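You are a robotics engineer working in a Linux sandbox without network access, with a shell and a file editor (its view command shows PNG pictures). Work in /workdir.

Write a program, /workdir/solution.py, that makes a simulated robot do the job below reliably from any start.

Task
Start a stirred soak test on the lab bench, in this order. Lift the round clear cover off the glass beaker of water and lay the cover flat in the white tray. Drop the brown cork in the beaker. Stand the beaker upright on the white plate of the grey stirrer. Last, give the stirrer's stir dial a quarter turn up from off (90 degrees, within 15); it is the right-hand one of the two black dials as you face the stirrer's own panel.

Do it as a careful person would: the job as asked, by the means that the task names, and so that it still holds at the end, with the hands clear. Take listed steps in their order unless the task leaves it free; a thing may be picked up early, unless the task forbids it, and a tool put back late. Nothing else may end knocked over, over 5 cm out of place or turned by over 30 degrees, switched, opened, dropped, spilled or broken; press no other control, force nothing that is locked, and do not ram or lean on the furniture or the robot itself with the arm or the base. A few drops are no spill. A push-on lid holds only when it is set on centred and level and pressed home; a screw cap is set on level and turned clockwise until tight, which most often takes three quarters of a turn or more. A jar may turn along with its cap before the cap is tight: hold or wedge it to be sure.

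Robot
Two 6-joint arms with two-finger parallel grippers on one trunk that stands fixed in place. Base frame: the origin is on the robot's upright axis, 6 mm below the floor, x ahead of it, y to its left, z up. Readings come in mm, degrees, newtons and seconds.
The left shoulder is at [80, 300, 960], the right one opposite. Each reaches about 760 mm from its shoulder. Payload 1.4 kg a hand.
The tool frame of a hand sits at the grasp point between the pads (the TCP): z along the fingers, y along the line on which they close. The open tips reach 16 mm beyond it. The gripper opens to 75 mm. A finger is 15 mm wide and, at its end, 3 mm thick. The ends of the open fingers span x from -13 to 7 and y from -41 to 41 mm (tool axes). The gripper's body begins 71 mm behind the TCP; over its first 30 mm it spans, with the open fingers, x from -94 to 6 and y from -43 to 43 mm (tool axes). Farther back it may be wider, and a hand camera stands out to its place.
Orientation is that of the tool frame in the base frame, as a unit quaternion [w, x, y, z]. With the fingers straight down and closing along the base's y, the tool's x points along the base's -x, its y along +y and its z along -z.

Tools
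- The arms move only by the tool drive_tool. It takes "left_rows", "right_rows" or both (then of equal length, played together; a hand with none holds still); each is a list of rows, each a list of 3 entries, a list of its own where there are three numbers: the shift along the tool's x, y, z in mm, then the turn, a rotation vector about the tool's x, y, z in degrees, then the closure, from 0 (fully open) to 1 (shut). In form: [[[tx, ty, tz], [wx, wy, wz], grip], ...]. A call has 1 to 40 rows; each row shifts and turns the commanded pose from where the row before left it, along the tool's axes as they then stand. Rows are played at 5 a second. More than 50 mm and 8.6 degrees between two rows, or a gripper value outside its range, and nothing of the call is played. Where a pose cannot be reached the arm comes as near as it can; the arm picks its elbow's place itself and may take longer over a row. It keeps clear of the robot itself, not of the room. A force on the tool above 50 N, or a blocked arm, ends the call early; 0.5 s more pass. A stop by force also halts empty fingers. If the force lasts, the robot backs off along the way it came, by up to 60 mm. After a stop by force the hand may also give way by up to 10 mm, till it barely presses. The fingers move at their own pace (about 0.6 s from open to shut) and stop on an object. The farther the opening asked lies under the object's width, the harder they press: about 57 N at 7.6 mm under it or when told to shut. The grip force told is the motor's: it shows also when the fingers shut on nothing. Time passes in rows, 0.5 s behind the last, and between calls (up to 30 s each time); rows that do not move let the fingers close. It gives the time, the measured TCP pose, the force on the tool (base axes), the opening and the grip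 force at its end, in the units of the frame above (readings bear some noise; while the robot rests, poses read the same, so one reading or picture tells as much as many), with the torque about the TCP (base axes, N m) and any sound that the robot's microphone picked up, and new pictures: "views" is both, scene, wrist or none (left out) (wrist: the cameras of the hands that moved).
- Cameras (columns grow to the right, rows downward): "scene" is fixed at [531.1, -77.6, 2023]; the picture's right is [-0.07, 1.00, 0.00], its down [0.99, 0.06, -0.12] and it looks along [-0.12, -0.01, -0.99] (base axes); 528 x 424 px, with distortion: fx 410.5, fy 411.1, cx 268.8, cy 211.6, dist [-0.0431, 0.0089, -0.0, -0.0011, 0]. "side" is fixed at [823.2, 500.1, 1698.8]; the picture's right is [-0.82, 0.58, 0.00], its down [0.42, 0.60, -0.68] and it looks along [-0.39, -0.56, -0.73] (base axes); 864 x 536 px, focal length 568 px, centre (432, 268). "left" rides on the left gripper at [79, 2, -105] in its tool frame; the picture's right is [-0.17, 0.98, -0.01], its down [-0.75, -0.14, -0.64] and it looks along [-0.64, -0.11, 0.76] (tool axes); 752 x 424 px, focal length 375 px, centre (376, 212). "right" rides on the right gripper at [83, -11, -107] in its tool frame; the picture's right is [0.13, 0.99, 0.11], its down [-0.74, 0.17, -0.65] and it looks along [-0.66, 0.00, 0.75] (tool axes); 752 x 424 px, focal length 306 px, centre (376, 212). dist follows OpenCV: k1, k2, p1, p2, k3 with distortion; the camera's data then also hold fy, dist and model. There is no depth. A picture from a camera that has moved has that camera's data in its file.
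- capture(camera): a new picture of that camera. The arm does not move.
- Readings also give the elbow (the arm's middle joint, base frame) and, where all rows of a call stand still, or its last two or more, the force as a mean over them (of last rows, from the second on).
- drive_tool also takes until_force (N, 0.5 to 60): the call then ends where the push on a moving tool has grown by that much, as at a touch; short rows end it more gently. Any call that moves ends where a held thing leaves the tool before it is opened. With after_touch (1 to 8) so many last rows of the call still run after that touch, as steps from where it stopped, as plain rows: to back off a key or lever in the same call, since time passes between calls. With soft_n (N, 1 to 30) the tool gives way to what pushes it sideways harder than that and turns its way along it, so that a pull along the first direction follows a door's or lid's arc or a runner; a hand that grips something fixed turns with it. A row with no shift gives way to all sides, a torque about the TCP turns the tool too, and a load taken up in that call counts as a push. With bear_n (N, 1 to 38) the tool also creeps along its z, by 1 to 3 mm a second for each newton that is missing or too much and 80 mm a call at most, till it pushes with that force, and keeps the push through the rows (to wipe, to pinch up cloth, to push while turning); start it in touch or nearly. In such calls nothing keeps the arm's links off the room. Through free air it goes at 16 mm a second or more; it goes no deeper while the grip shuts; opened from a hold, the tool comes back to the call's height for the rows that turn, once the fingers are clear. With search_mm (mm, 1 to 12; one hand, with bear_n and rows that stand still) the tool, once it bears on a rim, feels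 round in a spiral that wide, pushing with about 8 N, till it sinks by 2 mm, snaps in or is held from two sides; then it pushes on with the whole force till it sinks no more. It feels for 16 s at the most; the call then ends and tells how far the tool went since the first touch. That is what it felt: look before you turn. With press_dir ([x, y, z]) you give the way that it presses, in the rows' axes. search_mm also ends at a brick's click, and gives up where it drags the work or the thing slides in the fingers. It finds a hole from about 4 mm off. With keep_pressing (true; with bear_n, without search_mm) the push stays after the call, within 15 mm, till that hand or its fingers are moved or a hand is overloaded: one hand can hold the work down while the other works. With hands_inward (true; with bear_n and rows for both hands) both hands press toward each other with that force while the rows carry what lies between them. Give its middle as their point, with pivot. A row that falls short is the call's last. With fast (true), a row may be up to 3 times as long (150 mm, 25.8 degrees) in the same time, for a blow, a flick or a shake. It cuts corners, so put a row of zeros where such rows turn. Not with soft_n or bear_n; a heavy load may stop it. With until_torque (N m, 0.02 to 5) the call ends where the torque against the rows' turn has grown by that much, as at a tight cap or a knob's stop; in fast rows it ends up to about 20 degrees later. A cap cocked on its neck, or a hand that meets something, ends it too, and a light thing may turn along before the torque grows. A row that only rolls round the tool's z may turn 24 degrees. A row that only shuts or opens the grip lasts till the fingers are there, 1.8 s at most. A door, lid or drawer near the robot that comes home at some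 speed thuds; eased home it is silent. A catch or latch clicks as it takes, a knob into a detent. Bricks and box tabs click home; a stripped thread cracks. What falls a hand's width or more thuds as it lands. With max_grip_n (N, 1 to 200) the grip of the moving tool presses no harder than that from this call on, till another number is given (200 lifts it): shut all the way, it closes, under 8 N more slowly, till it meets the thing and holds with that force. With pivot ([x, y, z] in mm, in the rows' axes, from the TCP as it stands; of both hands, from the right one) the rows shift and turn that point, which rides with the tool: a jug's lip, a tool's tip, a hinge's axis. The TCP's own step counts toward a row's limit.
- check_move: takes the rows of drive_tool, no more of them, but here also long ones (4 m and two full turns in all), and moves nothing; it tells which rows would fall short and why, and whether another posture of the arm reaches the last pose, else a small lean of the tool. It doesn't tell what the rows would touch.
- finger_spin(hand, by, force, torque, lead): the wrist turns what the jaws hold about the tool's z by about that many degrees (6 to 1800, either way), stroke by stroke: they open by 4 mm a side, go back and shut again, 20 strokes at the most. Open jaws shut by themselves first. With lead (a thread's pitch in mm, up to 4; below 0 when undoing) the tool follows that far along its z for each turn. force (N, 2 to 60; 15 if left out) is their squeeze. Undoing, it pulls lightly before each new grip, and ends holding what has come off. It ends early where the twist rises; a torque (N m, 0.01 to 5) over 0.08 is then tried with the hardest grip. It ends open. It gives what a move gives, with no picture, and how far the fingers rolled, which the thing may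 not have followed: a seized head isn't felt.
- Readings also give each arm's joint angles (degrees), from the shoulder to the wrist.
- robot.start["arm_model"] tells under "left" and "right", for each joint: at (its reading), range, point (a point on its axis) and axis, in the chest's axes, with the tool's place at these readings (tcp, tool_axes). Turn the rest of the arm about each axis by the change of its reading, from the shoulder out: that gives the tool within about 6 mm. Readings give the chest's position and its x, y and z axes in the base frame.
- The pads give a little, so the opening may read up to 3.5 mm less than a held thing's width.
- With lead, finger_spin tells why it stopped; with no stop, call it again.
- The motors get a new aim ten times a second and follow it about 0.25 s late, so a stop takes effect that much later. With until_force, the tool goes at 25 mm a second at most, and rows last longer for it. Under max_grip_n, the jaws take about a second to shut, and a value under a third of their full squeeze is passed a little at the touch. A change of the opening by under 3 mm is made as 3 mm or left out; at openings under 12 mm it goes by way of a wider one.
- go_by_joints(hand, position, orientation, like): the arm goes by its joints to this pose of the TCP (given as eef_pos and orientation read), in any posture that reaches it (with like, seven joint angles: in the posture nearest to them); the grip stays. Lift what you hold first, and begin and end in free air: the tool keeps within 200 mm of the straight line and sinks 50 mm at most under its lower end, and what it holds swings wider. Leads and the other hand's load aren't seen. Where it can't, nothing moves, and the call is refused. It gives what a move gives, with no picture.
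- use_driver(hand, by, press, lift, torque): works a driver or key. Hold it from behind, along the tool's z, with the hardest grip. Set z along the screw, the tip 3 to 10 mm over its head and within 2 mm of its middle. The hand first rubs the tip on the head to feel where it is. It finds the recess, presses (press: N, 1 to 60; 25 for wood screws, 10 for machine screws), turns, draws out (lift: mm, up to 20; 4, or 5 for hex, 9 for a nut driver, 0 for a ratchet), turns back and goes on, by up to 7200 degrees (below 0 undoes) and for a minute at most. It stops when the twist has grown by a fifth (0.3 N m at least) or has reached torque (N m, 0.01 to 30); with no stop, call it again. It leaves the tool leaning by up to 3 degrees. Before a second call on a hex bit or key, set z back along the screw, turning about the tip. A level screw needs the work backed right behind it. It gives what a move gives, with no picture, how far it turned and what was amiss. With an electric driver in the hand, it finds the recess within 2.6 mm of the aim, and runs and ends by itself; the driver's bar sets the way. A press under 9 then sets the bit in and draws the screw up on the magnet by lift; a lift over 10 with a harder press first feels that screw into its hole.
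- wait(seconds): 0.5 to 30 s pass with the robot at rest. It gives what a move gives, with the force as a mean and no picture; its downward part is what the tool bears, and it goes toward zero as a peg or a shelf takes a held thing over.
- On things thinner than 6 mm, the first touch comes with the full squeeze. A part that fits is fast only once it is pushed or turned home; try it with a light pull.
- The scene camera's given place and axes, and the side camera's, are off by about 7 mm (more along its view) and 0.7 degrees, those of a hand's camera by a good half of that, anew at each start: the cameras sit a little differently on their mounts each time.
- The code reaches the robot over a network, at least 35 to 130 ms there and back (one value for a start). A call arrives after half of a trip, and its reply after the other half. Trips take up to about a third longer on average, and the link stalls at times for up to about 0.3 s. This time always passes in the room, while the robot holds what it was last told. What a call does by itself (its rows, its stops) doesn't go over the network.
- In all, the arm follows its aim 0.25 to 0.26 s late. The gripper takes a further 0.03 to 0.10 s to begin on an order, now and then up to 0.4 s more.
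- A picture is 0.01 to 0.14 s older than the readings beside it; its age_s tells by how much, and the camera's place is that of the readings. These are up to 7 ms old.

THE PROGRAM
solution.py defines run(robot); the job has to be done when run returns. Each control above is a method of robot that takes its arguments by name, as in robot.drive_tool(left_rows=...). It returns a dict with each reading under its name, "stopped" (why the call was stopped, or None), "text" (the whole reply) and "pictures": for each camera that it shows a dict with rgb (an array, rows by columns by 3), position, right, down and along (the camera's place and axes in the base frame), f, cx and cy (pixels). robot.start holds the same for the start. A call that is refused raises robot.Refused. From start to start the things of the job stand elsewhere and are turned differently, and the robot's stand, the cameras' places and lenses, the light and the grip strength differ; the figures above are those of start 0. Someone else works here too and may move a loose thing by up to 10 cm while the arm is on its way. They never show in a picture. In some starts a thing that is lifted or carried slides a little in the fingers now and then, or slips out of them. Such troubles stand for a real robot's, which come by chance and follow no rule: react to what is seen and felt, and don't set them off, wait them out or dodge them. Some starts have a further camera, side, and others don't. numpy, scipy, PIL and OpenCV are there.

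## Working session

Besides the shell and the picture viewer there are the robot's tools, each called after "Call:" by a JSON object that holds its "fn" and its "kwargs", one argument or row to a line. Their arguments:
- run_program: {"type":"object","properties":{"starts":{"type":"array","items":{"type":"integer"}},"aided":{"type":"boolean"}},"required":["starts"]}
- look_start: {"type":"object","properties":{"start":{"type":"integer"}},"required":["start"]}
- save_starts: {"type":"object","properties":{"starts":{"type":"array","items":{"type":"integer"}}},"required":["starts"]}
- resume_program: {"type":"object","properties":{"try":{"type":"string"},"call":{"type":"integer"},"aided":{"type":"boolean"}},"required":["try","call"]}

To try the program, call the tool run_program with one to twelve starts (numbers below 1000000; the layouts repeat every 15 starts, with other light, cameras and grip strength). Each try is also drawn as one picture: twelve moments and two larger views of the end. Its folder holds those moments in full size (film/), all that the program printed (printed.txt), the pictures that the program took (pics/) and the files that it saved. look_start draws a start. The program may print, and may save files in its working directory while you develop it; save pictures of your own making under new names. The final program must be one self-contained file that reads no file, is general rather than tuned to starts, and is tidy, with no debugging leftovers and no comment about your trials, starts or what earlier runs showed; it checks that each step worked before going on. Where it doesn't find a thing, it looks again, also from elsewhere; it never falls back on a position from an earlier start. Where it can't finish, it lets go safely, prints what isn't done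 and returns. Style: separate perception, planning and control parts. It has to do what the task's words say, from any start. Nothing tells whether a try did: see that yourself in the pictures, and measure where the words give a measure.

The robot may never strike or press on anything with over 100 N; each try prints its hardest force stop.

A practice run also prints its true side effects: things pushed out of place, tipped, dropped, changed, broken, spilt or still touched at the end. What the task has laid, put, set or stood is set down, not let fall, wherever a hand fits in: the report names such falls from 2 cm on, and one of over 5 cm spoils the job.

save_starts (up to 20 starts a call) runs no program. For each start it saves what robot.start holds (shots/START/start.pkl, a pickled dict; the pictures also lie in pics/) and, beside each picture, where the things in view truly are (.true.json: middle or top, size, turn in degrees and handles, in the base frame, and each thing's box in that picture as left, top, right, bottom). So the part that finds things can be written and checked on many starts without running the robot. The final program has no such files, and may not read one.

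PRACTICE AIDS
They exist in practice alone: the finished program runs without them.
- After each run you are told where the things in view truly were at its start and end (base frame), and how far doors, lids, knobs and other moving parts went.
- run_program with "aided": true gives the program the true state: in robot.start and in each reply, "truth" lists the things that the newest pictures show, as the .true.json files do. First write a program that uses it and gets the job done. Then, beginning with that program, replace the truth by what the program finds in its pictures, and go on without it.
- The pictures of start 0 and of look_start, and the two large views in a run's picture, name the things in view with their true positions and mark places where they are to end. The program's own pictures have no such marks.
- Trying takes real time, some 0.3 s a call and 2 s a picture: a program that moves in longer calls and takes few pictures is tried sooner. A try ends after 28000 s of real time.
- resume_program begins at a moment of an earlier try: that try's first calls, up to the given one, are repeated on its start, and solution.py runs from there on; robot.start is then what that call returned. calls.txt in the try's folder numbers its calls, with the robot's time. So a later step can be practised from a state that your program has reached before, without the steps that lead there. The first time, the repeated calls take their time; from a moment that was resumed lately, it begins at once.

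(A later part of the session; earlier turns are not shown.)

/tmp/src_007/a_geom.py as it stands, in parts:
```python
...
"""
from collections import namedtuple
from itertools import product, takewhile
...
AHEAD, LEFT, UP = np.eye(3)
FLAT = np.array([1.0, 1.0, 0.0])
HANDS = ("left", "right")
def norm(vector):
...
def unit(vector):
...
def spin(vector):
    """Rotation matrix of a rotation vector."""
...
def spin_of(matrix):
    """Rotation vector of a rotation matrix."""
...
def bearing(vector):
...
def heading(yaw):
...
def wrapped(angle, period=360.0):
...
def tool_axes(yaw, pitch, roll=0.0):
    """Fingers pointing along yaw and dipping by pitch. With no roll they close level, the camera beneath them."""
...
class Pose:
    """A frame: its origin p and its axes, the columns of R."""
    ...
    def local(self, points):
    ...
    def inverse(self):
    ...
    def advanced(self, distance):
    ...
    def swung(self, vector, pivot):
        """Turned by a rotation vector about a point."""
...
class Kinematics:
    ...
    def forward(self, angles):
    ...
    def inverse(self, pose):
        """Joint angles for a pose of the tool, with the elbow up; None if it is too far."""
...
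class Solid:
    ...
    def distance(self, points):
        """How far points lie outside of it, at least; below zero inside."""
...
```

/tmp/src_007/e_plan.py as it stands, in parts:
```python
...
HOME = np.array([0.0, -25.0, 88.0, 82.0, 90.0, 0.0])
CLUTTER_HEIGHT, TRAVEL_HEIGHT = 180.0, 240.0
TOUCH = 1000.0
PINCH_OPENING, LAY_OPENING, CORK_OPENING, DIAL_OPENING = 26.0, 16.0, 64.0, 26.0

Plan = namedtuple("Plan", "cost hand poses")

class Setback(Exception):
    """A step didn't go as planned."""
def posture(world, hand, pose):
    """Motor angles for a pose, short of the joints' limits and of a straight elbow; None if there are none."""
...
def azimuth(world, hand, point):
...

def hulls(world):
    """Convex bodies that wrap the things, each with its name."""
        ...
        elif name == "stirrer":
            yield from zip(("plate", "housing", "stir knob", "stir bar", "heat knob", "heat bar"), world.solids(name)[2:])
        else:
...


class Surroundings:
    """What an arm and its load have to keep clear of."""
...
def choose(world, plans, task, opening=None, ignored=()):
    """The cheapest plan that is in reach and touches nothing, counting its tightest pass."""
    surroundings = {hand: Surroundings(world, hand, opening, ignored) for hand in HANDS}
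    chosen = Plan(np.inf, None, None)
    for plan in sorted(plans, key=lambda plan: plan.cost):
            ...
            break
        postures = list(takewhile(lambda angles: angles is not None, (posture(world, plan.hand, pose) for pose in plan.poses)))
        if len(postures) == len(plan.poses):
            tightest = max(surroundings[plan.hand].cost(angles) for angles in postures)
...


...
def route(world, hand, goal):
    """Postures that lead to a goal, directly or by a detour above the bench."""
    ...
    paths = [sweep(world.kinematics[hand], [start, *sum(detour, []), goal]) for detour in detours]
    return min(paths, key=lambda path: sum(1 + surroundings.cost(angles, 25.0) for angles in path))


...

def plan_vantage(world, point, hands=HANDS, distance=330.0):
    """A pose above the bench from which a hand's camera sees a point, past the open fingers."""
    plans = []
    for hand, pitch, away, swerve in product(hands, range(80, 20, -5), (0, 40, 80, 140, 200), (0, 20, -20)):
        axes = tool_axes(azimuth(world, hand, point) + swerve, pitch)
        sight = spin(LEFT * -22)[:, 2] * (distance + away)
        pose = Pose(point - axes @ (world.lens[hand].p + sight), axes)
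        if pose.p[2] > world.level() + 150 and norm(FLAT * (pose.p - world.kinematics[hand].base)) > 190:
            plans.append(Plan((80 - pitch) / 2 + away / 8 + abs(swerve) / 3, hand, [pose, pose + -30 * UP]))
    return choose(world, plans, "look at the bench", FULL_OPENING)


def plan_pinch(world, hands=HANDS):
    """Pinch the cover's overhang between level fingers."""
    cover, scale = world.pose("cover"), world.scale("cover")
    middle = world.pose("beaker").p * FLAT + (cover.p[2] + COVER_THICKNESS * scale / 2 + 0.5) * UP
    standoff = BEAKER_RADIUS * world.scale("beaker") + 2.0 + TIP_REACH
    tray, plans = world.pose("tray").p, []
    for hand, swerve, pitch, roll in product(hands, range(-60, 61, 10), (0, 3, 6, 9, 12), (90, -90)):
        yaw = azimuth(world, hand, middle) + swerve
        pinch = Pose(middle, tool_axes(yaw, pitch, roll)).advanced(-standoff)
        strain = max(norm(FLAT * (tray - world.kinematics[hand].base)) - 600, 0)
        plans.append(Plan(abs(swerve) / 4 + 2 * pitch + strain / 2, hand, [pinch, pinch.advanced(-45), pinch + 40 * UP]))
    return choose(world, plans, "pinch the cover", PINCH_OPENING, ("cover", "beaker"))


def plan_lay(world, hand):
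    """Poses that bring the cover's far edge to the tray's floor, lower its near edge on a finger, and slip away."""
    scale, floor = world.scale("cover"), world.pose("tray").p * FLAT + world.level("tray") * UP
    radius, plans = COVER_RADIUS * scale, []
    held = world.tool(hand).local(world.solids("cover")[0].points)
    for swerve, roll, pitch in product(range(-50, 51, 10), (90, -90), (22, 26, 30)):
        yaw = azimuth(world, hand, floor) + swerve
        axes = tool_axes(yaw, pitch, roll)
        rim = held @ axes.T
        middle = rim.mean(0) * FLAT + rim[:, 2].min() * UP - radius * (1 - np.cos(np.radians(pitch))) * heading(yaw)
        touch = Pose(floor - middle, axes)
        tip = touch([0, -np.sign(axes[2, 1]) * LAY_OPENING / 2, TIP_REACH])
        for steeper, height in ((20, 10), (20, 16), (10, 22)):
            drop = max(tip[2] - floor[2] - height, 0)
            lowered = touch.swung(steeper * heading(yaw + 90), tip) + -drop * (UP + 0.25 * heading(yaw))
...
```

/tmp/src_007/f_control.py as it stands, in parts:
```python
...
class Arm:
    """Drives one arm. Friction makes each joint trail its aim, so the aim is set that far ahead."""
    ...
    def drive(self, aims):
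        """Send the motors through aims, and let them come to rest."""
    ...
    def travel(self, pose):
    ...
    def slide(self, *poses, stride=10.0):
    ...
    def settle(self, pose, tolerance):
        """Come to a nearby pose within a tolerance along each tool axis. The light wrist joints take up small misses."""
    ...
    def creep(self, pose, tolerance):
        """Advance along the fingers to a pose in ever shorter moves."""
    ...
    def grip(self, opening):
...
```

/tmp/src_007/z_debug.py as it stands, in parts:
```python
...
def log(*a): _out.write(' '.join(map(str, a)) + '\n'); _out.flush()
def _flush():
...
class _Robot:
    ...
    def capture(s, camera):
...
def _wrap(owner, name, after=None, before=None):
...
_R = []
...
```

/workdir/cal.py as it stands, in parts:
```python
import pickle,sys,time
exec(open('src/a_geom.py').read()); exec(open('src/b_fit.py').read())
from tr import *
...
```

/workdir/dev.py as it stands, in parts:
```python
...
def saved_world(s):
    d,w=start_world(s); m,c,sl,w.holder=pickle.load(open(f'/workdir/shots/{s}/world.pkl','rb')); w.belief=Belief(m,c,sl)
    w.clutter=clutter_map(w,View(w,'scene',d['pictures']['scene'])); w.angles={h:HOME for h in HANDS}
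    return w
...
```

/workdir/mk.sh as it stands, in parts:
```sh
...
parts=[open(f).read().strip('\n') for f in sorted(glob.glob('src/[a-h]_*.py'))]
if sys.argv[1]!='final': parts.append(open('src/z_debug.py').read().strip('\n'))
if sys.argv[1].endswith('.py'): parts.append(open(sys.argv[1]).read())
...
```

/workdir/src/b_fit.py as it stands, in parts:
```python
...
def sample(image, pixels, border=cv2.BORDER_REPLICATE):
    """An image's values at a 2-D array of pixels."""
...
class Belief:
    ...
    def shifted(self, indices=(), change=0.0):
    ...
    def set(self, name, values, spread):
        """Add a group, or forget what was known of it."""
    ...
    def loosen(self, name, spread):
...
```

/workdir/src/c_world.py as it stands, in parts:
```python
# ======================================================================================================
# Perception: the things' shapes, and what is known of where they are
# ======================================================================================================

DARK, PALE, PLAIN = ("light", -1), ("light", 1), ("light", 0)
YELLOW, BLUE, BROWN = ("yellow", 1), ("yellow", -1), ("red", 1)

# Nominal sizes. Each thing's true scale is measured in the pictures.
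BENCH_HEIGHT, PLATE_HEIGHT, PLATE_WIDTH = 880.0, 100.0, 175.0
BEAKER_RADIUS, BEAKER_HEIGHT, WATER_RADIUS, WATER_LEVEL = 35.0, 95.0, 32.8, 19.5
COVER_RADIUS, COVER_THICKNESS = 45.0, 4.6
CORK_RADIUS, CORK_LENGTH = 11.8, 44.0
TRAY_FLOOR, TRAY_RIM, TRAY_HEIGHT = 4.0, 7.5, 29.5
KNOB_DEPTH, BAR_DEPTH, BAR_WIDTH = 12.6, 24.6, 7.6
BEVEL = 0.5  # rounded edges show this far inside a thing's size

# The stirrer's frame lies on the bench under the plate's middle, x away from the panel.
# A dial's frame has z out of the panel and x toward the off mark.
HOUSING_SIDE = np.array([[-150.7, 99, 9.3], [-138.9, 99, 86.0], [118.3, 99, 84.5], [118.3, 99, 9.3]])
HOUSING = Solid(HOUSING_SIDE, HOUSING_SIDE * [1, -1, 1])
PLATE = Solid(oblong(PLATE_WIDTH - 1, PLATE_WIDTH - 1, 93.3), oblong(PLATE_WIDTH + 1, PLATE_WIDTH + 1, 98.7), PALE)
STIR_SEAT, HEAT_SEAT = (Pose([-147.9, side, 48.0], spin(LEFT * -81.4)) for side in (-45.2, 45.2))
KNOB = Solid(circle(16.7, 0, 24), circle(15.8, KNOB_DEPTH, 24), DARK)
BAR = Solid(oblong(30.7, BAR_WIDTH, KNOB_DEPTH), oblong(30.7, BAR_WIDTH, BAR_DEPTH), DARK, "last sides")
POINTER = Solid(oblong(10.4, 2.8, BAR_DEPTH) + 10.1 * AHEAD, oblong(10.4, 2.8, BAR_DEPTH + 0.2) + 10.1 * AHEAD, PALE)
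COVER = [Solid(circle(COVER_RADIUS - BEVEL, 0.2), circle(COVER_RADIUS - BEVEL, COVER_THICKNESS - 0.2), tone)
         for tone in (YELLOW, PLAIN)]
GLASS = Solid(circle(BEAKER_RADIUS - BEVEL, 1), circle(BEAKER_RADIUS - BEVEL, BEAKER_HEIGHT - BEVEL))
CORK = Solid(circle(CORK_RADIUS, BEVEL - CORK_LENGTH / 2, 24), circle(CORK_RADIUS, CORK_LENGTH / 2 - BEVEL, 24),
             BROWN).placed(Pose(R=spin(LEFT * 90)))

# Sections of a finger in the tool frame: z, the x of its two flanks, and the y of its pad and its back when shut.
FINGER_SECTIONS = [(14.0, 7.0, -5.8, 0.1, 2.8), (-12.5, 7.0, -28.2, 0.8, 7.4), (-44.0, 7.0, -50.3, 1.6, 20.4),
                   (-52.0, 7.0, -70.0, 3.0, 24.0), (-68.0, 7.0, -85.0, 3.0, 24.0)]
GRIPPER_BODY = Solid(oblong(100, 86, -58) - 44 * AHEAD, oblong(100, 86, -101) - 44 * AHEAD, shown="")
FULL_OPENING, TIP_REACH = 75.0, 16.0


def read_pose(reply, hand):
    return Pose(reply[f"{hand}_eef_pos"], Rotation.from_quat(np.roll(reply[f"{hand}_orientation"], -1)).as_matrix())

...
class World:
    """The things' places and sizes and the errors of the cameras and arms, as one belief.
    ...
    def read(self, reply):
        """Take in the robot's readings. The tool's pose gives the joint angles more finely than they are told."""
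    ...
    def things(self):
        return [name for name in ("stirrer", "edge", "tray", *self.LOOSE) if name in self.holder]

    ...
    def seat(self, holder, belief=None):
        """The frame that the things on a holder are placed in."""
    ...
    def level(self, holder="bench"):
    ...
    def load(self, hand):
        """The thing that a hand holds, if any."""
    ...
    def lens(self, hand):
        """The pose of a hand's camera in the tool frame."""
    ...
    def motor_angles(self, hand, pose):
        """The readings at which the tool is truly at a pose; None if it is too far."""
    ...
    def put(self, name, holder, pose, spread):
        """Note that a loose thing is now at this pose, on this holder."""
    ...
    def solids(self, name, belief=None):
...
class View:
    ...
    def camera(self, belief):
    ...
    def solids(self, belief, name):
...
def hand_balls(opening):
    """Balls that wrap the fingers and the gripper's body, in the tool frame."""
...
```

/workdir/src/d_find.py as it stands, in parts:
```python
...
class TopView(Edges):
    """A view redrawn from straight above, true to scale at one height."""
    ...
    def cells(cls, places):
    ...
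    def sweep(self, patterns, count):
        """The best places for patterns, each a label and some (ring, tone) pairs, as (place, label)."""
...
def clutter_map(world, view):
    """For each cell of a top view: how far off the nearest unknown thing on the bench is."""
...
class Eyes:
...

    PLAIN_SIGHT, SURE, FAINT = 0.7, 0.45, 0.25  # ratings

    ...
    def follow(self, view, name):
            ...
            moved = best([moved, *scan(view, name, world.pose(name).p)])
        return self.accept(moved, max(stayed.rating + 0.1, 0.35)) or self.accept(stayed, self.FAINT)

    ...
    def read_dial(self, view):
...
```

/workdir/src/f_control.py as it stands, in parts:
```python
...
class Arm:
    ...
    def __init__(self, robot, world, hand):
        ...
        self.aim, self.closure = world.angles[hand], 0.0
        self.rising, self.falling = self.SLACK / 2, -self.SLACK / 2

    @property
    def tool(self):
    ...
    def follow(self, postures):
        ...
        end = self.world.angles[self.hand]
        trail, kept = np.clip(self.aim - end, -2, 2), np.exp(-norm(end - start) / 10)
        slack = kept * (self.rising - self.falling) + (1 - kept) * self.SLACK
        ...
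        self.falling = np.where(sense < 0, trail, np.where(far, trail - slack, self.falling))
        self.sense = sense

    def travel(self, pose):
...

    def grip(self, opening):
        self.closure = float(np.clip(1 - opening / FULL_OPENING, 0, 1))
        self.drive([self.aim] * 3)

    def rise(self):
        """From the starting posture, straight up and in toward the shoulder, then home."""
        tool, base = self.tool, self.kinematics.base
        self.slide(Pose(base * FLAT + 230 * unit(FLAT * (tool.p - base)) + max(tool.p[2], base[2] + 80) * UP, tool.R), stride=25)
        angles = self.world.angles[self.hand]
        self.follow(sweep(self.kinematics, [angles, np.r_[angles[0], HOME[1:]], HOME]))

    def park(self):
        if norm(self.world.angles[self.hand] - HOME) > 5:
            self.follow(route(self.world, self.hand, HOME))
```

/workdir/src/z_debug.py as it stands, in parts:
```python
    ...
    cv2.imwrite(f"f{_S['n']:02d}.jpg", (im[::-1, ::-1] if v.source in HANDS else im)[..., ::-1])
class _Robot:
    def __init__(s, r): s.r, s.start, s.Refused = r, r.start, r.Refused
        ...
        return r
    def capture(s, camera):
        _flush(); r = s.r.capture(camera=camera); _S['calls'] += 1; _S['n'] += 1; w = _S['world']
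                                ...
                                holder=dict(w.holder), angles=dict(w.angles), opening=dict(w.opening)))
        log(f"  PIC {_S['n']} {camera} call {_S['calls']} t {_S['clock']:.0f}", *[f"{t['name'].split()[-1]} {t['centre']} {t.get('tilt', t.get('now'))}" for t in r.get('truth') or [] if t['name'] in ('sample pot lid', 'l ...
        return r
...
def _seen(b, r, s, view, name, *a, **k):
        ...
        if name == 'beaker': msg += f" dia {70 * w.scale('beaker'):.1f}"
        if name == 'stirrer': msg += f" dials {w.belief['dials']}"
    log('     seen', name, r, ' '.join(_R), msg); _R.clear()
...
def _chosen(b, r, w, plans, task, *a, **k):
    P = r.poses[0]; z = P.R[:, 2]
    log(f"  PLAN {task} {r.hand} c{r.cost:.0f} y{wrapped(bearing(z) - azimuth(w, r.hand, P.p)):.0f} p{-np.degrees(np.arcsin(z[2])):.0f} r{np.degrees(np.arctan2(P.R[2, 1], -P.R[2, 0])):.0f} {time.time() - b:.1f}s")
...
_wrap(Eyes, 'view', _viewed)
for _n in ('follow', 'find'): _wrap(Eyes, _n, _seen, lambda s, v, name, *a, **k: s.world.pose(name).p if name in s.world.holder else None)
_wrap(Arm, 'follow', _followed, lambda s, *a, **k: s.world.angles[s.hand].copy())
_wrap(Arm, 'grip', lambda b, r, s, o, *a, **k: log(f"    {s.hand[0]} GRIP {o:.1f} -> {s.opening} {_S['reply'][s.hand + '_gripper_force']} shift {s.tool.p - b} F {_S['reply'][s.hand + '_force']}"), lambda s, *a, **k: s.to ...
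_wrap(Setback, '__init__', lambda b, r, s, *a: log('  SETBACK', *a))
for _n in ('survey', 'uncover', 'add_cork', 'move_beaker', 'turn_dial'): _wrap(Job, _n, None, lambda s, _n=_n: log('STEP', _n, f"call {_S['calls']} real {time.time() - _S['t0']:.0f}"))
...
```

```bash
cd /workdir && python3 - <<'E'
def sub(f,a,b,n=1):
    s=open(f).read(); assert s.count(a)>=1,(f,a); open(f,'w').write(s.replace(a,b) if n==0 else s.replace(a,b,n))
f='src/e_plan.py'
sub(f,'Plan = namedtuple("Plan", "cost hand poses")','# On its way to the poses, the hand halts at each of the stops to look.\nPlan = namedtuple("Plan", "cost hand stops poses")')
sub(f,'''zip(("plate", "housing", "stir knob", "stir bar", "heat knob", "heat bar"), world.solids(name)[2:])''','''zip(["stirrer"] * 6 + ["dial"], world.solids(name))''')
sub(f,'''    chosen = Plan(np.inf, None, None)''','''    chosen = Plan(np.inf, None, None, None)''')
sub(f,'''        postures = list(takewhile(lambda angles: angles is not None, (posture(world, plan.hand, pose) for pose in plan.poses)))
        if len(postures) == len(plan.poses):''','''        poses = plan.poses + plan.stops
        postures = list(takewhile(lambda angles: angles is not None, (posture(world, plan.hand, pose) for pose in poses)))
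        if len(postures) == len(poses):''')
sub(f,'''    return min(paths, key=lambda path: sum(1 + surroundings.cost(angles, 25.0) for angles in path))
''','''    costs, path = min((([1 + surroundings.cost(angles, 25.0) for angles in path], path) for path in paths), key=lambda way: sum(way[0]))
    if max(costs[2:], default=0) > TOUCH:
        raise Setback(f"the {hand} arm has no clear way")
    return path
''')
s=open(f).read(); s=s[:s.index('def plan_vantage')]+'''def plan_vantage(world, point, hands=HANDS, distance=330.0):
    """A pose above the bench from which a hand's camera sees a point, past the fingers."""
    plans = []
    for hand, pitch, away, swerve in product(hands, range(80, 20, -5), (0, 40, 80, 140, 200), (0, 20, -20)):
        axes = tool_axes(azimuth(world, hand, point) + swerve, pitch)
        sight = spin(LEFT * -22)[:, 2] * (distance + away)
        pose = Pose(point - axes @ (world.lens(hand).p + sight), axes)
        if pose.p[2] > world.level() + 150 and norm(FLAT * (pose.p - world.kinematics[hand].base)) > 190:
            plans.append(Plan((80 - pitch) / 2 + away / 8 + abs(swerve) / 3, hand, [pose], [pose + -30 * UP]))
    return choose(world, plans, "look at the bench", FULL_OPENING)


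def plan_pinch(world):
    """Pinch the cover's overhang between level fingers, and lift it."""
    cover, scale = world.pose("cover"), world.scale("cover")
    middle = world.pose("beaker").p * FLAT + (cover.p[2] + COVER_THICKNESS * scale / 2 + 0.5) * UP
    standoff, plans = BEAKER_RADIUS * world.scale("beaker") + 2.0 + TIP_REACH, []
    for hand, swerve, pitch, roll in product(HANDS, range(-60, 61, 10), (0, 3, 6, 9, 12), (90, -90)):
        pinch = Pose(middle, tool_axes(azimuth(world, hand, middle) + swerve, pitch, roll)).advanced(-standoff)
        bite = COVER_RADIUS * scale - norm(FLAT * (pinch.advanced(TIP_REACH).p - cover.p))
        cost = abs(swerve) / 4 + 2 * pitch + strain(world, hand, world.middle("tray")) + 10 * max(6 - bite, 0)
        plans.append(Plan(cost, hand, [pinch.advanced(-45) + 55 * UP, pinch.advanced(-25)], [pinch, pinch + 40 * UP]))
    return choose(world, plans, "pinch the cover", PINCH_OPENING, ("cover", "beaker"))


def plan_lay(world):
    """Bring the cover's far edge to the tray's floor, lower its near edge on a finger, and slip away."""
    hand, floor, plans = world.holder["cover"], world.middle("tray"), []
    radius, held = COVER_RADIUS * world.scale("cover"), world.tool(hand).local(world.solids("cover")[0].points)
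    for swerve, roll, pitch in product(range(-50, 51, 10), (90, -90), (22, 26, 30)):
        yaw = azimuth(world, hand, floor) + swerve
        axes = tool_axes(yaw, pitch, roll)
        rim = held @ axes.T
        middle = rim.mean(0) * FLAT + rim[:, 2].min() * UP - radius * (1 - np.cos(np.radians(pitch))) * heading(yaw)
        touch = Pose(floor - middle, axes)
        tip = touch([0, -np.sign(axes[2, 1]) * LAY_OPENING / 2, TIP_REACH])
        for steeper, height in ((20, 10), (20, 16), (10, 22)):
            drop = max(tip[2] - floor[2] - height, 0)
            lowered = touch.swung(steeper * heading(yaw + 90), tip) + -drop * (UP + 0.25 * heading(yaw))
            cost = abs(swerve) / 4 + pitch + height + abs(roll - np.sign(world.tool(hand).R[2, 1]) * 90)
            plans.append(Plan(cost, hand, [touch + 70 * UP], [touch, lowered, lowered.advanced(-40)]))
    return choose(world, plans, "lay the cover in the tray", LAY_OPENING, ("cover",))


def plan_cork_grasp(world):
    """Take the lying cork, best by its ends or its sides, with the fingertips just above the bench."""
    cork, plans = world.pose("cork"), []
    floor, fingers = world.level(world.holder["cork"]), hand_balls(CORK_OPENING)[0][:16]
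    for hand, swerve, pitch, roll in product(HANDS, range(-90, 91, 6), range(5, 100, 5), (0, 12, -12)):
        axes = tool_axes(azimuth(world, hand, cork.p) + swerve, pitch, roll)
        off_axis = abs(wrapped(bearing(axes[:, 1]) - bearing(cork.R[:, 0]), 180))
        askew = min(off_axis, 90 - off_axis) / 35
        if askew < 1:
            grasp = Pose(cork.p - axes @ [-1.0, 0.0, 9.0], axes)
            grasp += max(floor + 3.0 - grasp(fingers)[:, 2].min(), 0) * UP
            stops = [grasp.advanced(-60) + 30 * UP, grasp.advanced(-28)]
            stops = [stop + max(floor + 20 - stop(world.lens(hand).p)[2], 0) * UP for stop in stops]
            cost = abs(pitch - 65) / 3 + abs(swerve) / 6 + abs(roll) + 40 * askew ** 2 + strain(world, hand, world.pose("beaker").p) / 2
            plans.append(Plan(cost, hand, stops, [grasp, grasp + 25 * UP, stops[0]]))
    return choose(world, plans, "take the cork", CORK_OPENING, ("cork",))


def plan_drop(world):
    """Hold the cork just over the middle of the beaker's mouth."""
    hand, mouth, plans = world.holder["cork"], world.seat("beaker").p, []
    for swerve, pitch, roll, height in product((0, 15, -15), range(-10, 60, 5), (0, 45, -45), (16, 24, 36)):
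        axes = tool_axes(azimuth(world, hand, mouth) + swerve, pitch, roll)
        release = Pose(mouth + height * UP - axes @ world.hold(hand).p, axes)
        away = release.advanced(-50) + 20 * UP
        plans.append(Plan(abs(swerve) / 3 + abs(pitch - 45) / 4 + abs(roll) / 3 + height, hand, [away], [release, away]))
    return choose(world, plans, "hold the cork over the beaker", CORK_OPENING, ("cork",))


def stands(world, hand, hold, place):
    """Costs and poses of a hand that stand the beaker, held at a pose in the tool frame, at or near a place."""
    yaw = azimuth(world, hand, place)
    for swerve, nearer in product((0, 15, -15, 30, -30), (0, 12, 24)):
        turn = spin(UP * (yaw + swerve - bearing(hold.R[2])))
        yield abs(swerve) / 4 + nearer / 2, Pose(place - nearer * heading(yaw), turn) @ hold.inverse()


def plan_beaker_grasp(world, place):
    """Grip the beaker's body from the side, high up, such that the same hand can stand it at a place.

    The fingertips go past its middle as far as its width allows.
    """
    beaker, scale, plans = world.pose("beaker"), world.scale("beaker"), []
    depth = np.interp(FULL_OPENING - 2 * BEAKER_RADIUS * scale, [-1.0, 0.5, 3.0], [-4.0, 3.0, 12.0])
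    for hand, swerve, pitch, below in product(HANDS, range(-40, 41, 10), range(10, 32, 3), (20, 13)):
        axes = tool_axes(azimuth(world, hand, beaker.p) + swerve, pitch)
        grasp = Pose(beaker.p + (BEAKER_HEIGHT * scale - below) * UP, axes).advanced(depth - TIP_REACH)
        if posture(world, hand, grasp) is not None:
            stops = [grasp.advanced(-70) + 35 * UP, grasp.advanced(-22 - depth)]
            plans += [Plan(cost + abs(swerve) / 4 + abs(pitch - 18) / 2 + 20 - below, hand, stops, [grasp, stand, stand + 25 * UP])
                      for cost, stand in stands(world, hand, grasp.inverse() @ beaker, place)]
    return choose(world, plans, "carry the beaker", FULL_OPENING, ("beaker",))


def plan_set_down(world, place):
    hand = world.holder["beaker"]
    plans = [Plan(cost, hand, [stand + 25 * UP], [stand, stand.advanced(-70)])
             for cost, stand in stands(world, hand, world.hold(hand), place)]
    return choose(world, plans, "set the beaker down", FULL_OPENING, ("beaker",))


def can_carry(world, place):
    try:
        plan_beaker_grasp(world, place)
    except Setback:
        return False
    return True


def plan_relay(world):
    """A clear spot on the bench that the beaker can be carried to, and from there on to the plate."""
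    beaker, plate = world.pose("beaker"), world.middle("plate")
    base = min((arm.base for arm in world.kinematics.values()), key=lambda point: norm(point - plate))
    spots = beaker.p + np.array(list(product(range(-150, 151, 25), range(-150, 151, 25), [0])))
    room = np.minimum(world.pose("edge").local(spots)[:, 0], sample(world.clutter, TopView.cells(spots)[None])[0])
    for name, solid in hulls(world):
        if name not in ("edge", "beaker"):
            room = np.minimum(room, solid.distance(spots + 20 * UP))
    for spot in sorted(spots[room > BEAKER_RADIUS + 45], key=lambda spot: norm(spot - base) + 0.5 * norm(spot - beaker.p))[:12]:
        afterward = copy.copy(world)
        afterward.belief = world.belief.shifted(world.belief.slots["beaker"][:3], spot - beaker.p)
        if can_carry(afterward, plate) and can_carry(world, spot):
            return spot
    raise Setback("no hand has the reach and the room to carry the beaker")


def plan_dial(world, angle):
    """Grip the stir dial's bar and swing the hand round the dial's axis until the dial stands at an angle."""
    dial, scale, plans = world.dial(), world.scale(), []
    turn = (world.belief["dial"][0] - angle) * dial.R[:, 2]
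    for hand, flip, tilt in product(HANDS, (0, 180), range(-40, 51, 10)):
        axes = dial.R @ spin(UP * flip) @ spin(LEFT * (180 + tilt))
        corner = 7.5 * abs(np.sin(np.radians(tilt)))
        grasp = Pose(dial.advanced(KNOB_DEPTH * scale + 2.0 + corner).p, axes).advanced(-TIP_REACH)
        poses = [grasp.swung(share * turn, dial.p) for share in np.linspace(0, 1, 5)]
        stops = [grasp.advanced(-60) + 20 * UP, grasp.advanced(-25)]
        plans.append(Plan(abs(tilt) / 4, hand, stops, poses + [poses[-1].advanced(-50)]))
    return choose(world, plans, "turn the stir dial", DIAL_OPENING, ("dial",))
'''
s=s.replace('''def hulls(world):''','''def strain(world, hand, point):
    """The cost of having to reach a far point later on."""
    return max(norm(FLAT * (point - world.kinematics[hand].base)) - 620, 0) / 2


def hulls(world):''')
open(f,'w').write(s)
sub('src/a_geom.py','from collections import namedtuple','import copy\nfrom collections import namedtuple')

f='src/f_control.py'
sub(f,"np.clip(self.aim - end, -2, 2)","np.clip(self.aim - end, -6, 6)")
sub(f,"        self.sense = sense\n","")
sub(f,"-self.SLACK / 2\n","-self.SLACK / 2\n        self.unladen = self.rising, self.falling\n")
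s=open(f).read(); s=s[:s.index('    def grip(self')]+'''    def grip(self, opening):
        self.closure = float(np.clip(1 - opening / FULL_OPENING, 0, 1))
        self.drive([self.aim] * 3)

    def take(self, name, least_opening, spread):
        """Shut the fingers on a thing."""
        before, self.unladen = self.opening, (self.rising, self.falling)
        self.grip(0)
        if self.opening < least_opening:
            self.grip(before)
            raise Setback(f"the fingers missed the {name}")
        self.world.put(name, self.hand, self.world.pose(name), spread)

    def unload(self, pose):
        """Sink to a pose at which the load is borne from below, and stop holding up its weight."""
        self.rising, self.falling = self.unladen
        for depth in (6, 12, 18):
            goal = line(self.world, self.hand, [pose + -depth * UP], 50)[-1] + (self.rising + self.falling) / 2
            self.drive(sweep(self.kinematics, [self.aim, goal], 3, 1))
            if self.tool.p[2] < pose.p[2] + 1.5:
                return

    def rise(self):
        """From the starting posture, straight up and in toward the shoulder, then home."""
        tool, base = self.tool, self.kinematics.base
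        self.slide(Pose(base * FLAT + 230 * unit(FLAT * (tool.p - base)) + max(tool.p[2], base[2] + 80) * UP, tool.R), stride=25)
        angles = self.world.angles[self.hand]
        self.follow(sweep(self.kinematics, [angles, np.r_[angles[0], HOME[1:]], HOME]))
        self.zero()

    def zero(self):
        """Rows only ever shift the aim, and a stop leaves it uncertain, so give it outright."""
        pose, like = self.kinematics.forward(self.aim), np.zeros(7)
        like[self.kinematics.used] = self.aim
        orientation = np.roll(Rotation.from_matrix(pose.R).as_quat(), 1)
        self.world.read(self.robot.go_by_joints(hand=self.hand, position=pose.p.tolist(), orientation=orientation.tolist(),
                                                like=like.tolist()))

    def back_off(self):
        """Draw the hand back from whatever it is at, as far as it can go."""
        tool = self.tool
        for pose in (tool.advanced(-60) + 10 * UP, tool.advanced(-25) + 40 * UP, tool + 50 * UP):
            if tool.p[2] < self.world.level() + CLUTTER_HEIGHT + 20 and posture(self.world, self.hand, pose) is not None:
                return self.slide(pose)

    def park(self):
        if norm(self.world.angles[self.hand] - HOME) > 5:
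            self.follow(route(self.world, self.hand, HOME))
            self.zero()
'''
open(f,'w').write(s)

open('src/g_job.py','w').write('''# ======================================================================================================
# The job's steps
# ======================================================================================================

DIAL_GOAL, DIAL_TOLERANCE = 90.0, 8.0
ATTEMPTS = 5
HOLDERS = {"tray": ("bench",), "beaker": ("bench", "plate"), "cover": ("beaker", "tray", "bench", "plate"),
           "cork": ("bench", "tray", "plate")}


class Job:
    """Each step looks where its things are, acts, and looks again; it raises a Setback if it didn't work."""

    def __init__(self, robot):
        self.world = World(robot.start)
        self.eyes = Eyes(robot, self.world)
        self.arms = {hand: Arm(robot, self.world, hand) for hand in HANDS}
        self.lined_up = set()

    def take_arm(self, hand):
        """An arm to work with, its errors measured and the other one out of the way."""
        arm = self.arms[hand]
        for other in self.arms.values():
            if other is not arm:
                other.park()
        if hand not in self.lined_up:
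            arm.travel(plan_vantage(self.world, self.world.pose("stirrer")([-80, 0, 80]), [hand]).stops[0])
            if not self.eyes.follow(self.eyes.view(hand), "stirrer"):
                raise Setback(f"the {hand} camera doesn't see the stirrer")
            self.lined_up.add(hand)
        return arm

    def overview(self, point=None):
        """Views from the fixed cameras and the hands, one of which first goes to look at a point if one is given."""
        hands = [hand for hand in HANDS if not self.world.load(hand)]
        if point is not None:
            plan = plan_vantage(self.world, point, hands)
            arm, hands = self.take_arm(plan.hand), [plan.hand]
            arm.travel(plan.stops[0])
            arm.grip(FULL_OPENING)
        return [self.eyes.view(source) for source in self.eyes.fixed + hands]

    def locate(self, name, holders, views=()):
        """Find a thing in some views; failing that, look where it was last seen, and then along the bench."""
        world = self.world
        if views and self.eyes.find(views, name, holders) > Eyes.SURE:
            return
        stirrer = world.pose("stirrer")
        for side in (None, -200, 200, -400, None):
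            point = world.pose(name).p if side is None and name in world.holder else stirrer([-100, side or 0, 0])
            if self.eyes.find(self.overview(point), name, holders) > Eyes.LIKELY:
                return
        raise Setback(f"the {name} is nowhere to be seen")

    def look(self, arm, name):
        """Update a thing and the hand's load from the hand's camera."""
        view = self.eyes.view(arm.hand)
        if self.world.load(arm.hand):
            self.eyes.follow(view, self.world.load(arm.hand))
        if not self.eyes.follow(view, name):
            raise Setback(f"the {name} isn't where it was")
        return view

    def approach(self, name, planner, opening=None):
        """Take a hand through a plan's stops, planning anew if the thing or the hand's load has moved.

        Returns the arm, and the plan's poses as they lie after the last look.
        """
        world = self.world
        for _ in range(8):
            plan = planner(world)
            fresh = plan.hand not in self.lined_up
            arm = self.take_arm(plan.hand)
            if fresh:
                continue
            if opening:
                arm.grip(opening)
            target, hold, poses = world.pose(name), world.hold(arm.hand), plan.stops + plan.poses
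            for index, move in enumerate([arm.travel, arm.slide][:len(plan.stops)]):
                move(poses[index])
                self.look(arm, name)
                shift, slip = world.pose(name) @ target.inverse(), hold @ world.hold(arm.hand).inverse()
                poses = [shift @ pose @ slip for pose in plan.stops + plan.poses]
                change = plan.poses[0].inverse() @ poses[len(plan.stops)]
                if norm(change.p) > 12 or norm(spin_of(change.R)) > 6:
                    break
            else:
                return arm, poses[len(plan.stops):]
        raise Setback(f"the {name} doesn't stay put")

    def survey(self):
        world, eyes = self.world, self.eyes
        for arm in self.arms.values():
            arm.rise()
        views = [eyes.view(camera) for camera in eyes.fixed]
        for name in ("stirrer", "edge"):
            if not any(eyes.find([view], name) > Eyes.SURE for view in views):
                raise Setback(f"the {name} is nowhere to be seen")
        views = self.overview()
        world.put("cover", "bench", Pose(), 0)
        world.holder["cover"] = "beaker"
        world.belief.set("cover", np.zeros(6), [1, 1, 0, 0, 0, 0])
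        for name in ("beaker", "tray", "cork"):
            self.locate(name, ["bench"], views)
        world.belief.loosen("tray", [5, 5, 1, 10, 10, 0])
        world.clutter = clutter_map(world, views[0])

    def uncover(self):
        world = self.world
        if world.holder["cover"] == "tray":
            return
        if world.holder["cover"] not in HANDS:
            arm, (pinch, lifted) = self.approach("beaker", plan_pinch, PINCH_OPENING)
            arm.creep(pinch, [3.0, 2.0, 1.0])
            arm.take("cover", 1.5, [1, 1, 1, 2, 2, 0])
            arm.slide(lifted)
            self.look(arm, "beaker")
        arm, (touch, lowered, away) = self.approach("tray", plan_lay)
        arm.slide(touch + 10 * UP)
        arm.settle(touch, 3.0)
        arm.grip(LAY_OPENING)
        world.put("cover", "tray", Pose(world.middle("tray")), [8, 8, 0, 0, 0, 0])
        arm.slide(lowered, stride=5)
        arm.slide(away, stride=5)
        self.look(arm, "cover")

    def add_cork(self):
        world = self.world
        if "cork" not in world.holder:
            return
        if world.holder["cork"] not in HANDS:
            arm, (grasp, *away) = self.approach("cork", plan_cork_grasp, CORK_OPENING)
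            arm.creep(grasp, [2.0, 3.0, 2.0])
            arm.take("cork", CORK_RADIUS, [2, 2, 2, 0, 5, 5])
            arm.slide(*away)
            self.eyes.follow(self.eyes.view(arm.hand), "cork")
        arm, (release, away) = self.approach("beaker", plan_drop)
        arm.settle(release, 3.0)
        arm.grip(CORK_OPENING)
        del world.holder["cork"]
        arm.slide(away)
        if not self.eyes.sees_cork_afloat(self.overview(world.pose("beaker").p)[-1]):
            world.holder["cork"] = "bench"
            raise Setback("the cork isn't in the beaker")

    def carry_beaker(self, holder, place):
        """Stand the beaker on a holder, at a place that is given in the stirrer's frame."""
        world = self.world
        if world.holder["beaker"] not in HANDS:
            arm, (grasp, *_) = self.approach("beaker", lambda now: plan_beaker_grasp(now, now.pose("stirrer")(place)), FULL_OPENING)
            arm.settle(grasp.advanced(-22), [4.0, 0.7, 4.0])
            arm.creep(grasp, [3.0, 1.0, 1.5])
            self.look(arm, "beaker")
            arm.take("beaker", 2 * BEAKER_RADIUS * world.scale("beaker") - 8, [1, 1, 1, 1, 1, 0])
            arm.slide(grasp + 25 * UP, stride=5)
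            arm.settle(grasp + 25 * UP, 6.0)
            self.eyes.follow(self.eyes.view(arm.hand), "beaker")
        arm, (stand, away) = self.approach("stirrer", lambda now: plan_set_down(now, now.pose("stirrer")(place)))
        arm.slide(stand + 6 * UP, stride=5)
        arm.unload(stand)
        arm.grip(FULL_OPENING)
        world.put("beaker", holder, Pose(world.pose("beaker").p * FLAT + world.level(holder) * UP), [3, 3, 0, 0, 0, 0])
        arm.slide(away + (arm.tool.p - stand.p), stride=5)
        self.look(arm, "beaker")

    def move_beaker(self):
        world = self.world
        if world.holder["beaker"] == "bench" and not can_carry(world, world.middle("plate")):
            self.carry_beaker("bench", world.pose("stirrer").local(plan_relay(world)))
        if world.holder["beaker"] != "plate":
            self.carry_beaker("plate", world.pose("stirrer").local(world.middle("plate")))

    def turn_dial(self):
        world = self.world
        for _ in range(3):
            arm, (grasp, *swing, away) = self.approach("stirrer", lambda now: plan_dial(now, DIAL_GOAL), DIAL_OPENING)
            self.eyes.read_dial(self.eyes.view(arm.hand))
            arm.creep(grasp, [1.5, 1.5, 1.0])
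            arm.grip(0)
            arm.slide(*swing)
            arm.grip(DIAL_OPENING)
            world.belief.set("dial", [DIAL_GOAL], 20.0)
            arm.slide(away)
            if self.eyes.read_dial(self.eyes.view(arm.hand)) and abs(world.belief["dial"][0] - DIAL_GOAL) < DIAL_TOLERANCE:
                return
        raise Setback("the stir dial doesn't stand at a quarter turn")

    def finish(self):
        for arm in self.arms.values():
            arm.park()

    def regroup(self):
        """After a setback: free the hands, unless they hold something, and find the things again."""
        world = self.world
        for hand, arm in self.arms.items():
            arm.grip(0 if world.load(hand) else min(arm.opening + 15, FULL_OPENING))
            if world.load(hand) and arm.opening < 1.5:
                world.put(world.load(hand), "bench", Pose(world.pose(world.load(hand)).p * FLAT + world.level() * UP), 0)
            arm.back_off()
            if not world.load(hand):
                arm.park()
        views = self.overview()
        for name, holders in HOLDERS.items():
            if world.holder.get(name) in holders:
                self.locate(name, holders, views)


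def run(robot):
    job = Job(robot)
    for step in (job.survey, job.uncover, job.add_cork, job.move_beaker, job.turn_dial, job.finish):
        step()
''')
f='src/d_find.py'
sub(f,'PLAIN_SIGHT, SURE, FAINT = 0.7, 0.45, 0.25','PLAIN_SIGHT, SURE, LIKELY, FAINT = 0.7, 0.45, 0.35, 0.25')
sub(f,'stayed.rating + 0.1, 0.35)','stayed.rating + 0.1, self.LIKELY)')
f='src/c_world.py'
sub(f,'''return [name for name in ("stirrer", "edge", "tray", *self.LOOSE) if name in self.holder]''','''return [name for name, holder in self.holder.items() if holder != "beaker" or holder in self.holder]''')
sub('src/g_job.py','''        world.put("cover", "bench", Pose(), 0)
''','')
f='src/z_debug.py'
sub(f,"w.belief['dials']","w.belief['dial']")
sub(f,"lambda s, v, name, *a, **k: s.world.pose(name).p if name in s.world.holder else None)","lambda s, v, name, *a, **k: s.world.pose(name).p if name in s.world.holder else None)\n_wrap(Eyes, 'read_dial', lambda b, r, s, v: (log('     dial', r, ' '.join(_R), s.world.belief['dial']), _R.clear()))\n_wrap(Eyes, 'sees_cork_afloat', lambda b, r, s, v: log('     afloat', r))\n_wrap(Eyes, 'borne_out', lambda b, r, s, vs, name, o, seen: (log(f'       lead {o.source} {s.world.pose(name, r.belief).p} {seen.rating:.2f}', *_R, f'-> {r.rating:.2f}'), _R.clear()), lambda *a: _R.clear())")
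sub(f,"    def capture(s, camera):","    def go_by_joints(s, **k):\n        _flush(); q = _S['world'].angles[k['hand']]; r = s.r.go_by_joints(**k); _S['calls'] += 1; log('    zero', k['hand'], np.delete(r[k['hand'] + '_joint angles'], 2) - q, np.delete(k['like'], 2) - q, r['stopped']); return r\n    def capture(s, camera):")
sub(f,"P = r.poses[0]; z","P = r.poses[0]; z")
sub(f,"_wrap(Setback,","_wrap(Arm, 'unload', lambda b, r, s, pose: log(f'    unload {b - pose.p} -> {s.tool.p - pose.p}', _S['reply'][s.hand + '_force']), lambda s, *a: s.tool.p)\n_wrap(Setback,")
sub(f,'''*[f"{t['name'].split()[-1]} {t['centre']} {t.get('tilt', t.get('now'))}" for t in r.get('truth') or [] if t['name'] in ('sample pot lid', 'lab beaker', 'agglomerate cork', 'stirrer plate stir dial')])''','''*_news(r.get('truth')))''')
sub(f,"class _Robot:",'''def _news(truth):
    for t in truth or []:
        if 'centre' in t:
            line = f"{'_'.join(t['name'].split()[-2:])} {[int(x) for x in t['centre']]} {t.get('tilt', t.get('now'))}"; old = _S.get(t['name']); _S[t['name']] = line
            if old != line and (old or t['name'] in ('sample pot lid', 'lab beaker', 'agglomerate cork', 'weighing tray')): yield line
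class _Robot:''')
E
cat > t8.py <<'E'
from dev import *
import multiprocessing as mp
def one(s):
    w=saved_world(s); out=[s]
    def show(n,f,*a):
        t0=time.time()
        try: p=f(w,*a)
        except Setback as e: out.append(f'{n} NONE'); return
        P=p.poses[0]; z=P.R[:,2]; way=''
        for h in HANDS:
            if h!=p.hand and norm(w.angles[h]-HOME)>1:
                try: route(w,h,HOME)
                except Setback: way+=' NOPARK'
                w.angles[h]=HOME
        try: route(w,p.hand,w.motor_angles(p.hand,p.stops[0]))
        except Setback: way+=' NOWAY'
        w.angles[p.hand]=w.motor_angles(p.hand,p.poses[-1])
        out.append(f"{n} {p.hand[0]} c{p.cost:.0f} y{wrapped(bearing(z)-azimuth(w,p.hand,P.p)):.0f} p{-np.degrees(np.arcsin(z[2])):.0f} r{np.degrees(np.arcsin(np.clip(P.R[2,1],-1,1))):.0f}"+way+(f' {time.time()-t0:.0f}s' if time.time()-t0>3 else '')+' |'); return p
    def hold(p,n,end=None):
        w.angles[p.hand]=w.motor_angles(p.hand,p.poses[0]); w.put(n,p.hand,w.pose(n),1); w.angles[p.hand]=w.motor_angles(p.hand,end or p.poses[-1])
    w.opening={h:26 for h in HANDS}
    p=show('pinch',plan_pinch); hold(p,'cover'); show('lay',plan_lay); del w.holder['cover']
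    w.opening={h:64 for h in HANDS}
    p=show('cork',plan_cork_grasp)
    if p: hold(p,'cork'); show('drop',plan_drop)
    del w.holder['cork']; w.opening={h:75 for h in HANDS}
    legs=[('plate',w.middle('plate'))]
    if not can_carry(w,legs[0][1]): legs.insert(0,('bench',plan_relay(w))); out.append(f"RELAY {legs[0][1]-w.pose('beaker').p}")
    for holder,place in legs:
        p=show('beaker',plan_beaker_grasp,place); hold(p,'beaker',p.poses[0]+25*UP); p=show('set',plan_set_down,place); w.put('beaker',holder,Pose((p.poses[0]@w.hold(p.hand)).p),0)
    w.opening={h:26 for h in HANDS}; show('dial',plan_dial,90)
    print(*out,flush=True)
with mp.Pool(2) as P: P.map(one,[int(a) for a in sys.argv[1:]] or range(15),1)
E
sed -i "s/w.belief=Belief(m,c,sl)$/w.belief=Belief(m,c,sl); w.belief.set('dial',[0.],0.)/" dev.py; python3 t8.py | sort -n
```

```text
1 pinch r c1 y0 p-0 r-90 | lay r c42 y-0 p26 r-64 | cork l c42 y6 p40 r0 | drop l c51 y15 p10 r0 | beaker l c85 y10 p16 r0 6s | set l c3 y-0 p16 r0 | dial l c0 y18 p9 r0 |
2 pinch r c2 y0 p-0 r90 | lay r c40 y-0 p30 r60 | cork l c3 y-18 p65 r0 | drop l c16 y-0 p45 r0 | beaker l c8 y10 p28 r0 | set l c0 y-0 p28 r0 | dial l c4 y11 p19 r0 |
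3 pinch r c0 y0 p-0 r-90 | lay r c44 y-0 p30 r-60 | cork r c52 y-36 p25 r11 | drop r c29 y-0 p45 r0 | beaker r c14 y0 p19 r0 | set r c0 y-0 p19 r0 | dial l c0 y7 p9 r0 |
4 pinch r c2 y0 p-0 r-90 | lay r c40 y0 p30 r-60 | cork l c2 y-12 p65 r0 | drop l c16 y0 p45 r0 | beaker l c12 y30 p25 r0 | set l c0 y0 p25 r-0 | dial l c0 y24 p9 r0 |
5 pinch r c12 y0 p6 r84 | lay r c45 y-22 p30 r60 | cork r c37 y-49 p15 r0 | drop r c16 y-0 p45 r0 | beaker r c16 y20 p22 r0 | set r c9 y30 p22 r0 | dial l c0 y-17 p9 r0 |
6 pinch r c0 y0 p-0 r90 | lay r c43 y-11 p30 r60 | cork l c28 y-18 p40 r0 | drop l c22 y-0 p20 r0 | beaker l c18 y0 p19 r0 | set l c12 y-0 p19 r0 | dial l c0 y-5 p9 r0 |
7 pinch r c0 y0 p-0 r90 | lay r c44 y0 p30 r60 | cork l c8 y0 p65 r0 | drop l c26 y15 p25 r0 | beaker l c6 y20 p19 r0 | set l c0 y-0 p19 r-0 | dial r c0 y-36 p9 r0 |
8 pinch r c14 y-34 p3 r-87 | lay r c40 y0 p30 r-60 | cork r c33 y-49 p15 r0 | drop r c16 y-0 p45 r0 | beaker r c4 y0 p25 r0 | set r c0 y-0 p25 r-0 | dial l c0 y8 p9 r0 |
9 pinch r c0 y0 p-0 r90 | lay r c43 y0 p30 r60 | cork l c16 y0 p60 r0 | drop l c35 y15 p15 r0 | beaker l c38 y20 p16 r0 | set l c30 y-0 p16 r0 | dial l c13 y23 p9 r0 |
10 pinch r c0 y0 p-0 r90 | lay r c40 y0 p30 r60 | cork l c8 y-12 p65 r0 | drop l c19 y0 p35 r0 | beaker l c10 y30 p22 r0 | set l c0 y0 p22 r-0 | dial l c0 y25 p9 r0 |
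12 pinch r c22 y0 p-0 r-90 | lay r c40 y0 p30 r-60 | cork l c8 y-6 p65 r0 | drop l c17 y-0 p40 r0 | beaker l c11 y30 p25 r0 | set l c0 y-0 p25 r0 | dial l c0 y30 p9 r0 |
13 pinch r c0 y0 p-0 r-90 | lay r c43 y0 p26 r-64 | cork l c29 y0 p40 r0 | drop l c20 y0 p30 r0 | beaker l c10 y20 p25 r0 | set l c0 y0 p25 r-0 | dial r c0 y-36 p9 r0 |
14 pinch r c8 y-33 p-0 r-90 | lay r c40 y0 p30 r-60 | cork r c63 y-49 p10 r12 | drop r c16 y-0 p45 r0 | beaker r c6 y0 p31 r0 | set r c0 y0 p31 r-0 | dial l c2 y-18 p9 r0 |multiprocessing.pool.RemoteTraceback: 
"""
Traceback (most recent call last):
  File "/workdir/t8.py", line 30, in one
    p=show('beaker',plan_beaker_grasp,place); hold(p,'beaker',p.poses[0]+25*UP); p=show('set',plan_set_down,place); w.put('beaker',holder,Pose((p.poses[0]@w.hold(p.hand)).p),0)
                                                                                   ~~~~^^^^^^^^^^^^^^^^^^^^^^^^^^^
  File "/workdir/t8.py", line 7, in show
    try: p=f(w,*a)
           ~^^^^^^
  File "/workdir/src/e_plan.py", line 243, in plan_set_down
    return choose(world, plans, "set the beaker down", FULL_OPENING, ("beaker",))
  File "/workdir/src/e_plan.py", line 83, in choose
    surroundings = {hand: Surroundings(world, hand, opening, ignored) for hand in HANDS}
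                          ~~~~~~~~~~~~^^^^^^^^^^^^^^^^^^^^^^^^^^^^^^^
  File "/workdir/src/e_plan.py", line 58, in __init__
    solids = [(world.holder.get(name) == hand, solid) for name, solid in hulls(world) if name not in ignored]
                                                                         ~~~~~^^^^^^^
  File "/workdir/src/e_plan.py", line 49, in hulls
    yield name, world.solids(name)[0]
                ~~~~~~~~~~~~^^^^^^
  File "/workdir/src/c_world.py", line 196, in solids
    pose, scale = self.pose("stirrer" if name == "dial" else name, belief), self.scale(name, belief)
                  ~~~~~~~~~^^^^^^^^^^^^^^^^^^^^^^^^^^^^^^^^^^^^^^^^^^^^^^^
  File "/workdir/src/c_world.py", line 144, in pose
    seat, values = self.seat(self.holder[name], belief), belief[name]
                   ~~~~~~~~~^^^^^^^^^^^^^^^^^^^^^^^^^^^
  File "/workdir/src/c_world.py", line 133, in seat
    return self.tool(holder, belief=belief)
           ~~~~~~~~~^^^^^^^^^^^^^^^^^^^^^^^
  File "/workdir/src/c_world.py", line 171, in tool
    pose = self.kinematics[hand].forward(angles + belief[f"{hand} joints"]) + belief[f"{hand} base"]
                                         ~~~~~~~^~~~~~~~~~~~~~~~~~~~~~~~~~
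TypeError: unsupported operand type(s) for +: 'NoneType' and 'float'
"""

The above exception was the direct cause of the following exception:

Traceback (most recent call last):
  File "/workdir/t8.py", line 33, in <module>
    with mp.Pool(2) as P: P.map(one,[int(a) for a in sys.argv[1:]] or range(15),1)
                          ~~~~~^^^^^^^^^^^^^^^^^^^^^^^^^^^^^^^^^^^^^^^^^^^^^^^^^^^
TypeError: unsupported operand type(s) for +: 'NoneType' and 'float'
```

```bash
cd /workdir && cat > ed.py <<'E'
def sub(f,a,b,n=1):
    import glob
    f=glob.glob(f'/workdir/src/{f}_*.py')[0]
    s=open(f).read(); assert s.count(a)>=1,(f,a); open(f,'w').write(s.replace(a,b) if n==0 else s.replace(a,b,n))
def cut(f,a,b,new):
    """replace from a up to (not including) b; b None = to the end"""
    import glob
    f=glob.glob(f'/workdir/src/{f}_*.py')[0]
    s=open(f).read(); i=s.index(a); j=len(s) if b is None else s.index(b,i); open(f,'w').write(s[:i]+new+s[j:])
E
python3 - <<'E'
from ed import *
sub('e','range(10, 32, 3), (20, 13))','range(1, 32, 3), (20, 13))')
sub('e','''            plans += [Plan(cost + abs(swerve) / 4 + abs(pitch - 18) / 2 + 20 - below, hand, stops, [grasp, stand, stand + 25 * UP])
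                      for cost, stand in stands''','''            cost = abs(swerve) / 4 + abs(pitch - 18) / 2 + 20 - below
            plans += [Plan(cost + more, hand, stops, [grasp, stand + 25 * UP, stand, grasp + 25 * UP])
                      for more, stand in stands''')
sub('e','''        if posture(world, hand, grasp) is not None:
            stops = [grasp.advanced(-70)''','''        angles = posture(world, hand, grasp)
        if angles is not None and surroundings[hand].cost(angles) < TOUCH:
            stops = [grasp.advanced(-70)''')
sub('e','''[-4.0, 3.0, 12.0])
''','''[-4.0, 3.0, 12.0])
    surroundings = {hand: Surroundings(world, hand, FULL_OPENING, ("beaker",)) for hand in HANDS}
''')
sub('e','Plan(abs(tilt) / 4, hand','Plan(abs(tilt) / 4 + strain(world, hand, dial.p) / 2, hand')
E
python3 t8.py 0 11 1 3 5 8 14 2>&1| sed 's/pinch.*| drop/drop/' | sort -n
```

```text
                                                           ~~~~~~~~~~^^^
                          ~~~~~^^^^^^^^^^^^^^^^^^^^^^^^^^^^^^^^^^^^^^^^^^^^^^^^^^^
                    ~~~~^^^^^^^^^^^^^^^
           ~~~~~~~~~~~~~~~~~~~~~~~~~~~~~~~~~~~~~~~~~~~~~~~~~~~~~~~^^
    if not can_carry(w,legs[0][1]): legs.insert(0,('bench',plan_relay(w))); out.append(f"RELAY {legs[0][1]-w.pose('beaker').p}")
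    raise Setback("no hand has the reach and the room to carry the beaker")
    raise self._value
    result = (True, func(*args, **kwds))
    return list(map(*args))
    return self._map_async(func, iterable, mapstar, chunksize).get()
    with mp.Pool(2) as P: P.map(one,[int(a) for a in sys.argv[1:]] or range(15),1)
  File "/workdir/src/e_plan.py", line 271, in plan_relay
  File "/workdir/t8.py", line 28, in one
  File "/workdir/t8.py", line 33, in <module>
"""
"""
0 drop l c43 y15 p5 r0 | beaker l c55 y10 p10 r0 | set l c12 y0 p10 r-0 | dial r c0 y-45 p9 r0 |
The above exception was the direct cause of the following exception:
Traceback (most recent call last):
Traceback (most recent call last):
dev.Setback: no hand has the reach and the room to carry the beaker
dev.Setback: no hand has the reach and the room to carry the beaker
multiprocessing.pool.RemoteTraceback: 
3 drop r c29 y-0 p45 r0 | beaker r c14 y0 p19 r0 | set r c0 y-0 p19 r0 | dial r c2 y-50 p19 r0 |
5 drop r c16 y-0 p45 r0 | beaker r c16 y20 p22 r0 | set r c9 y30 p22 r0 | dial r c5 y-72 p29 r-0 |
8 drop r c16 y-0 p45 r0 | beaker r c4 y0 p25 r0 | set r c0 y-0 p25 r-0 | dial r c4 y-48 p19 r0 |
14 drop r c16 y-0 p45 r0 | beaker r c6 y0 p31 r0 | set r c0 y0 p31 r-0 | dial r c6 y-72 p29 r-0 |
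```

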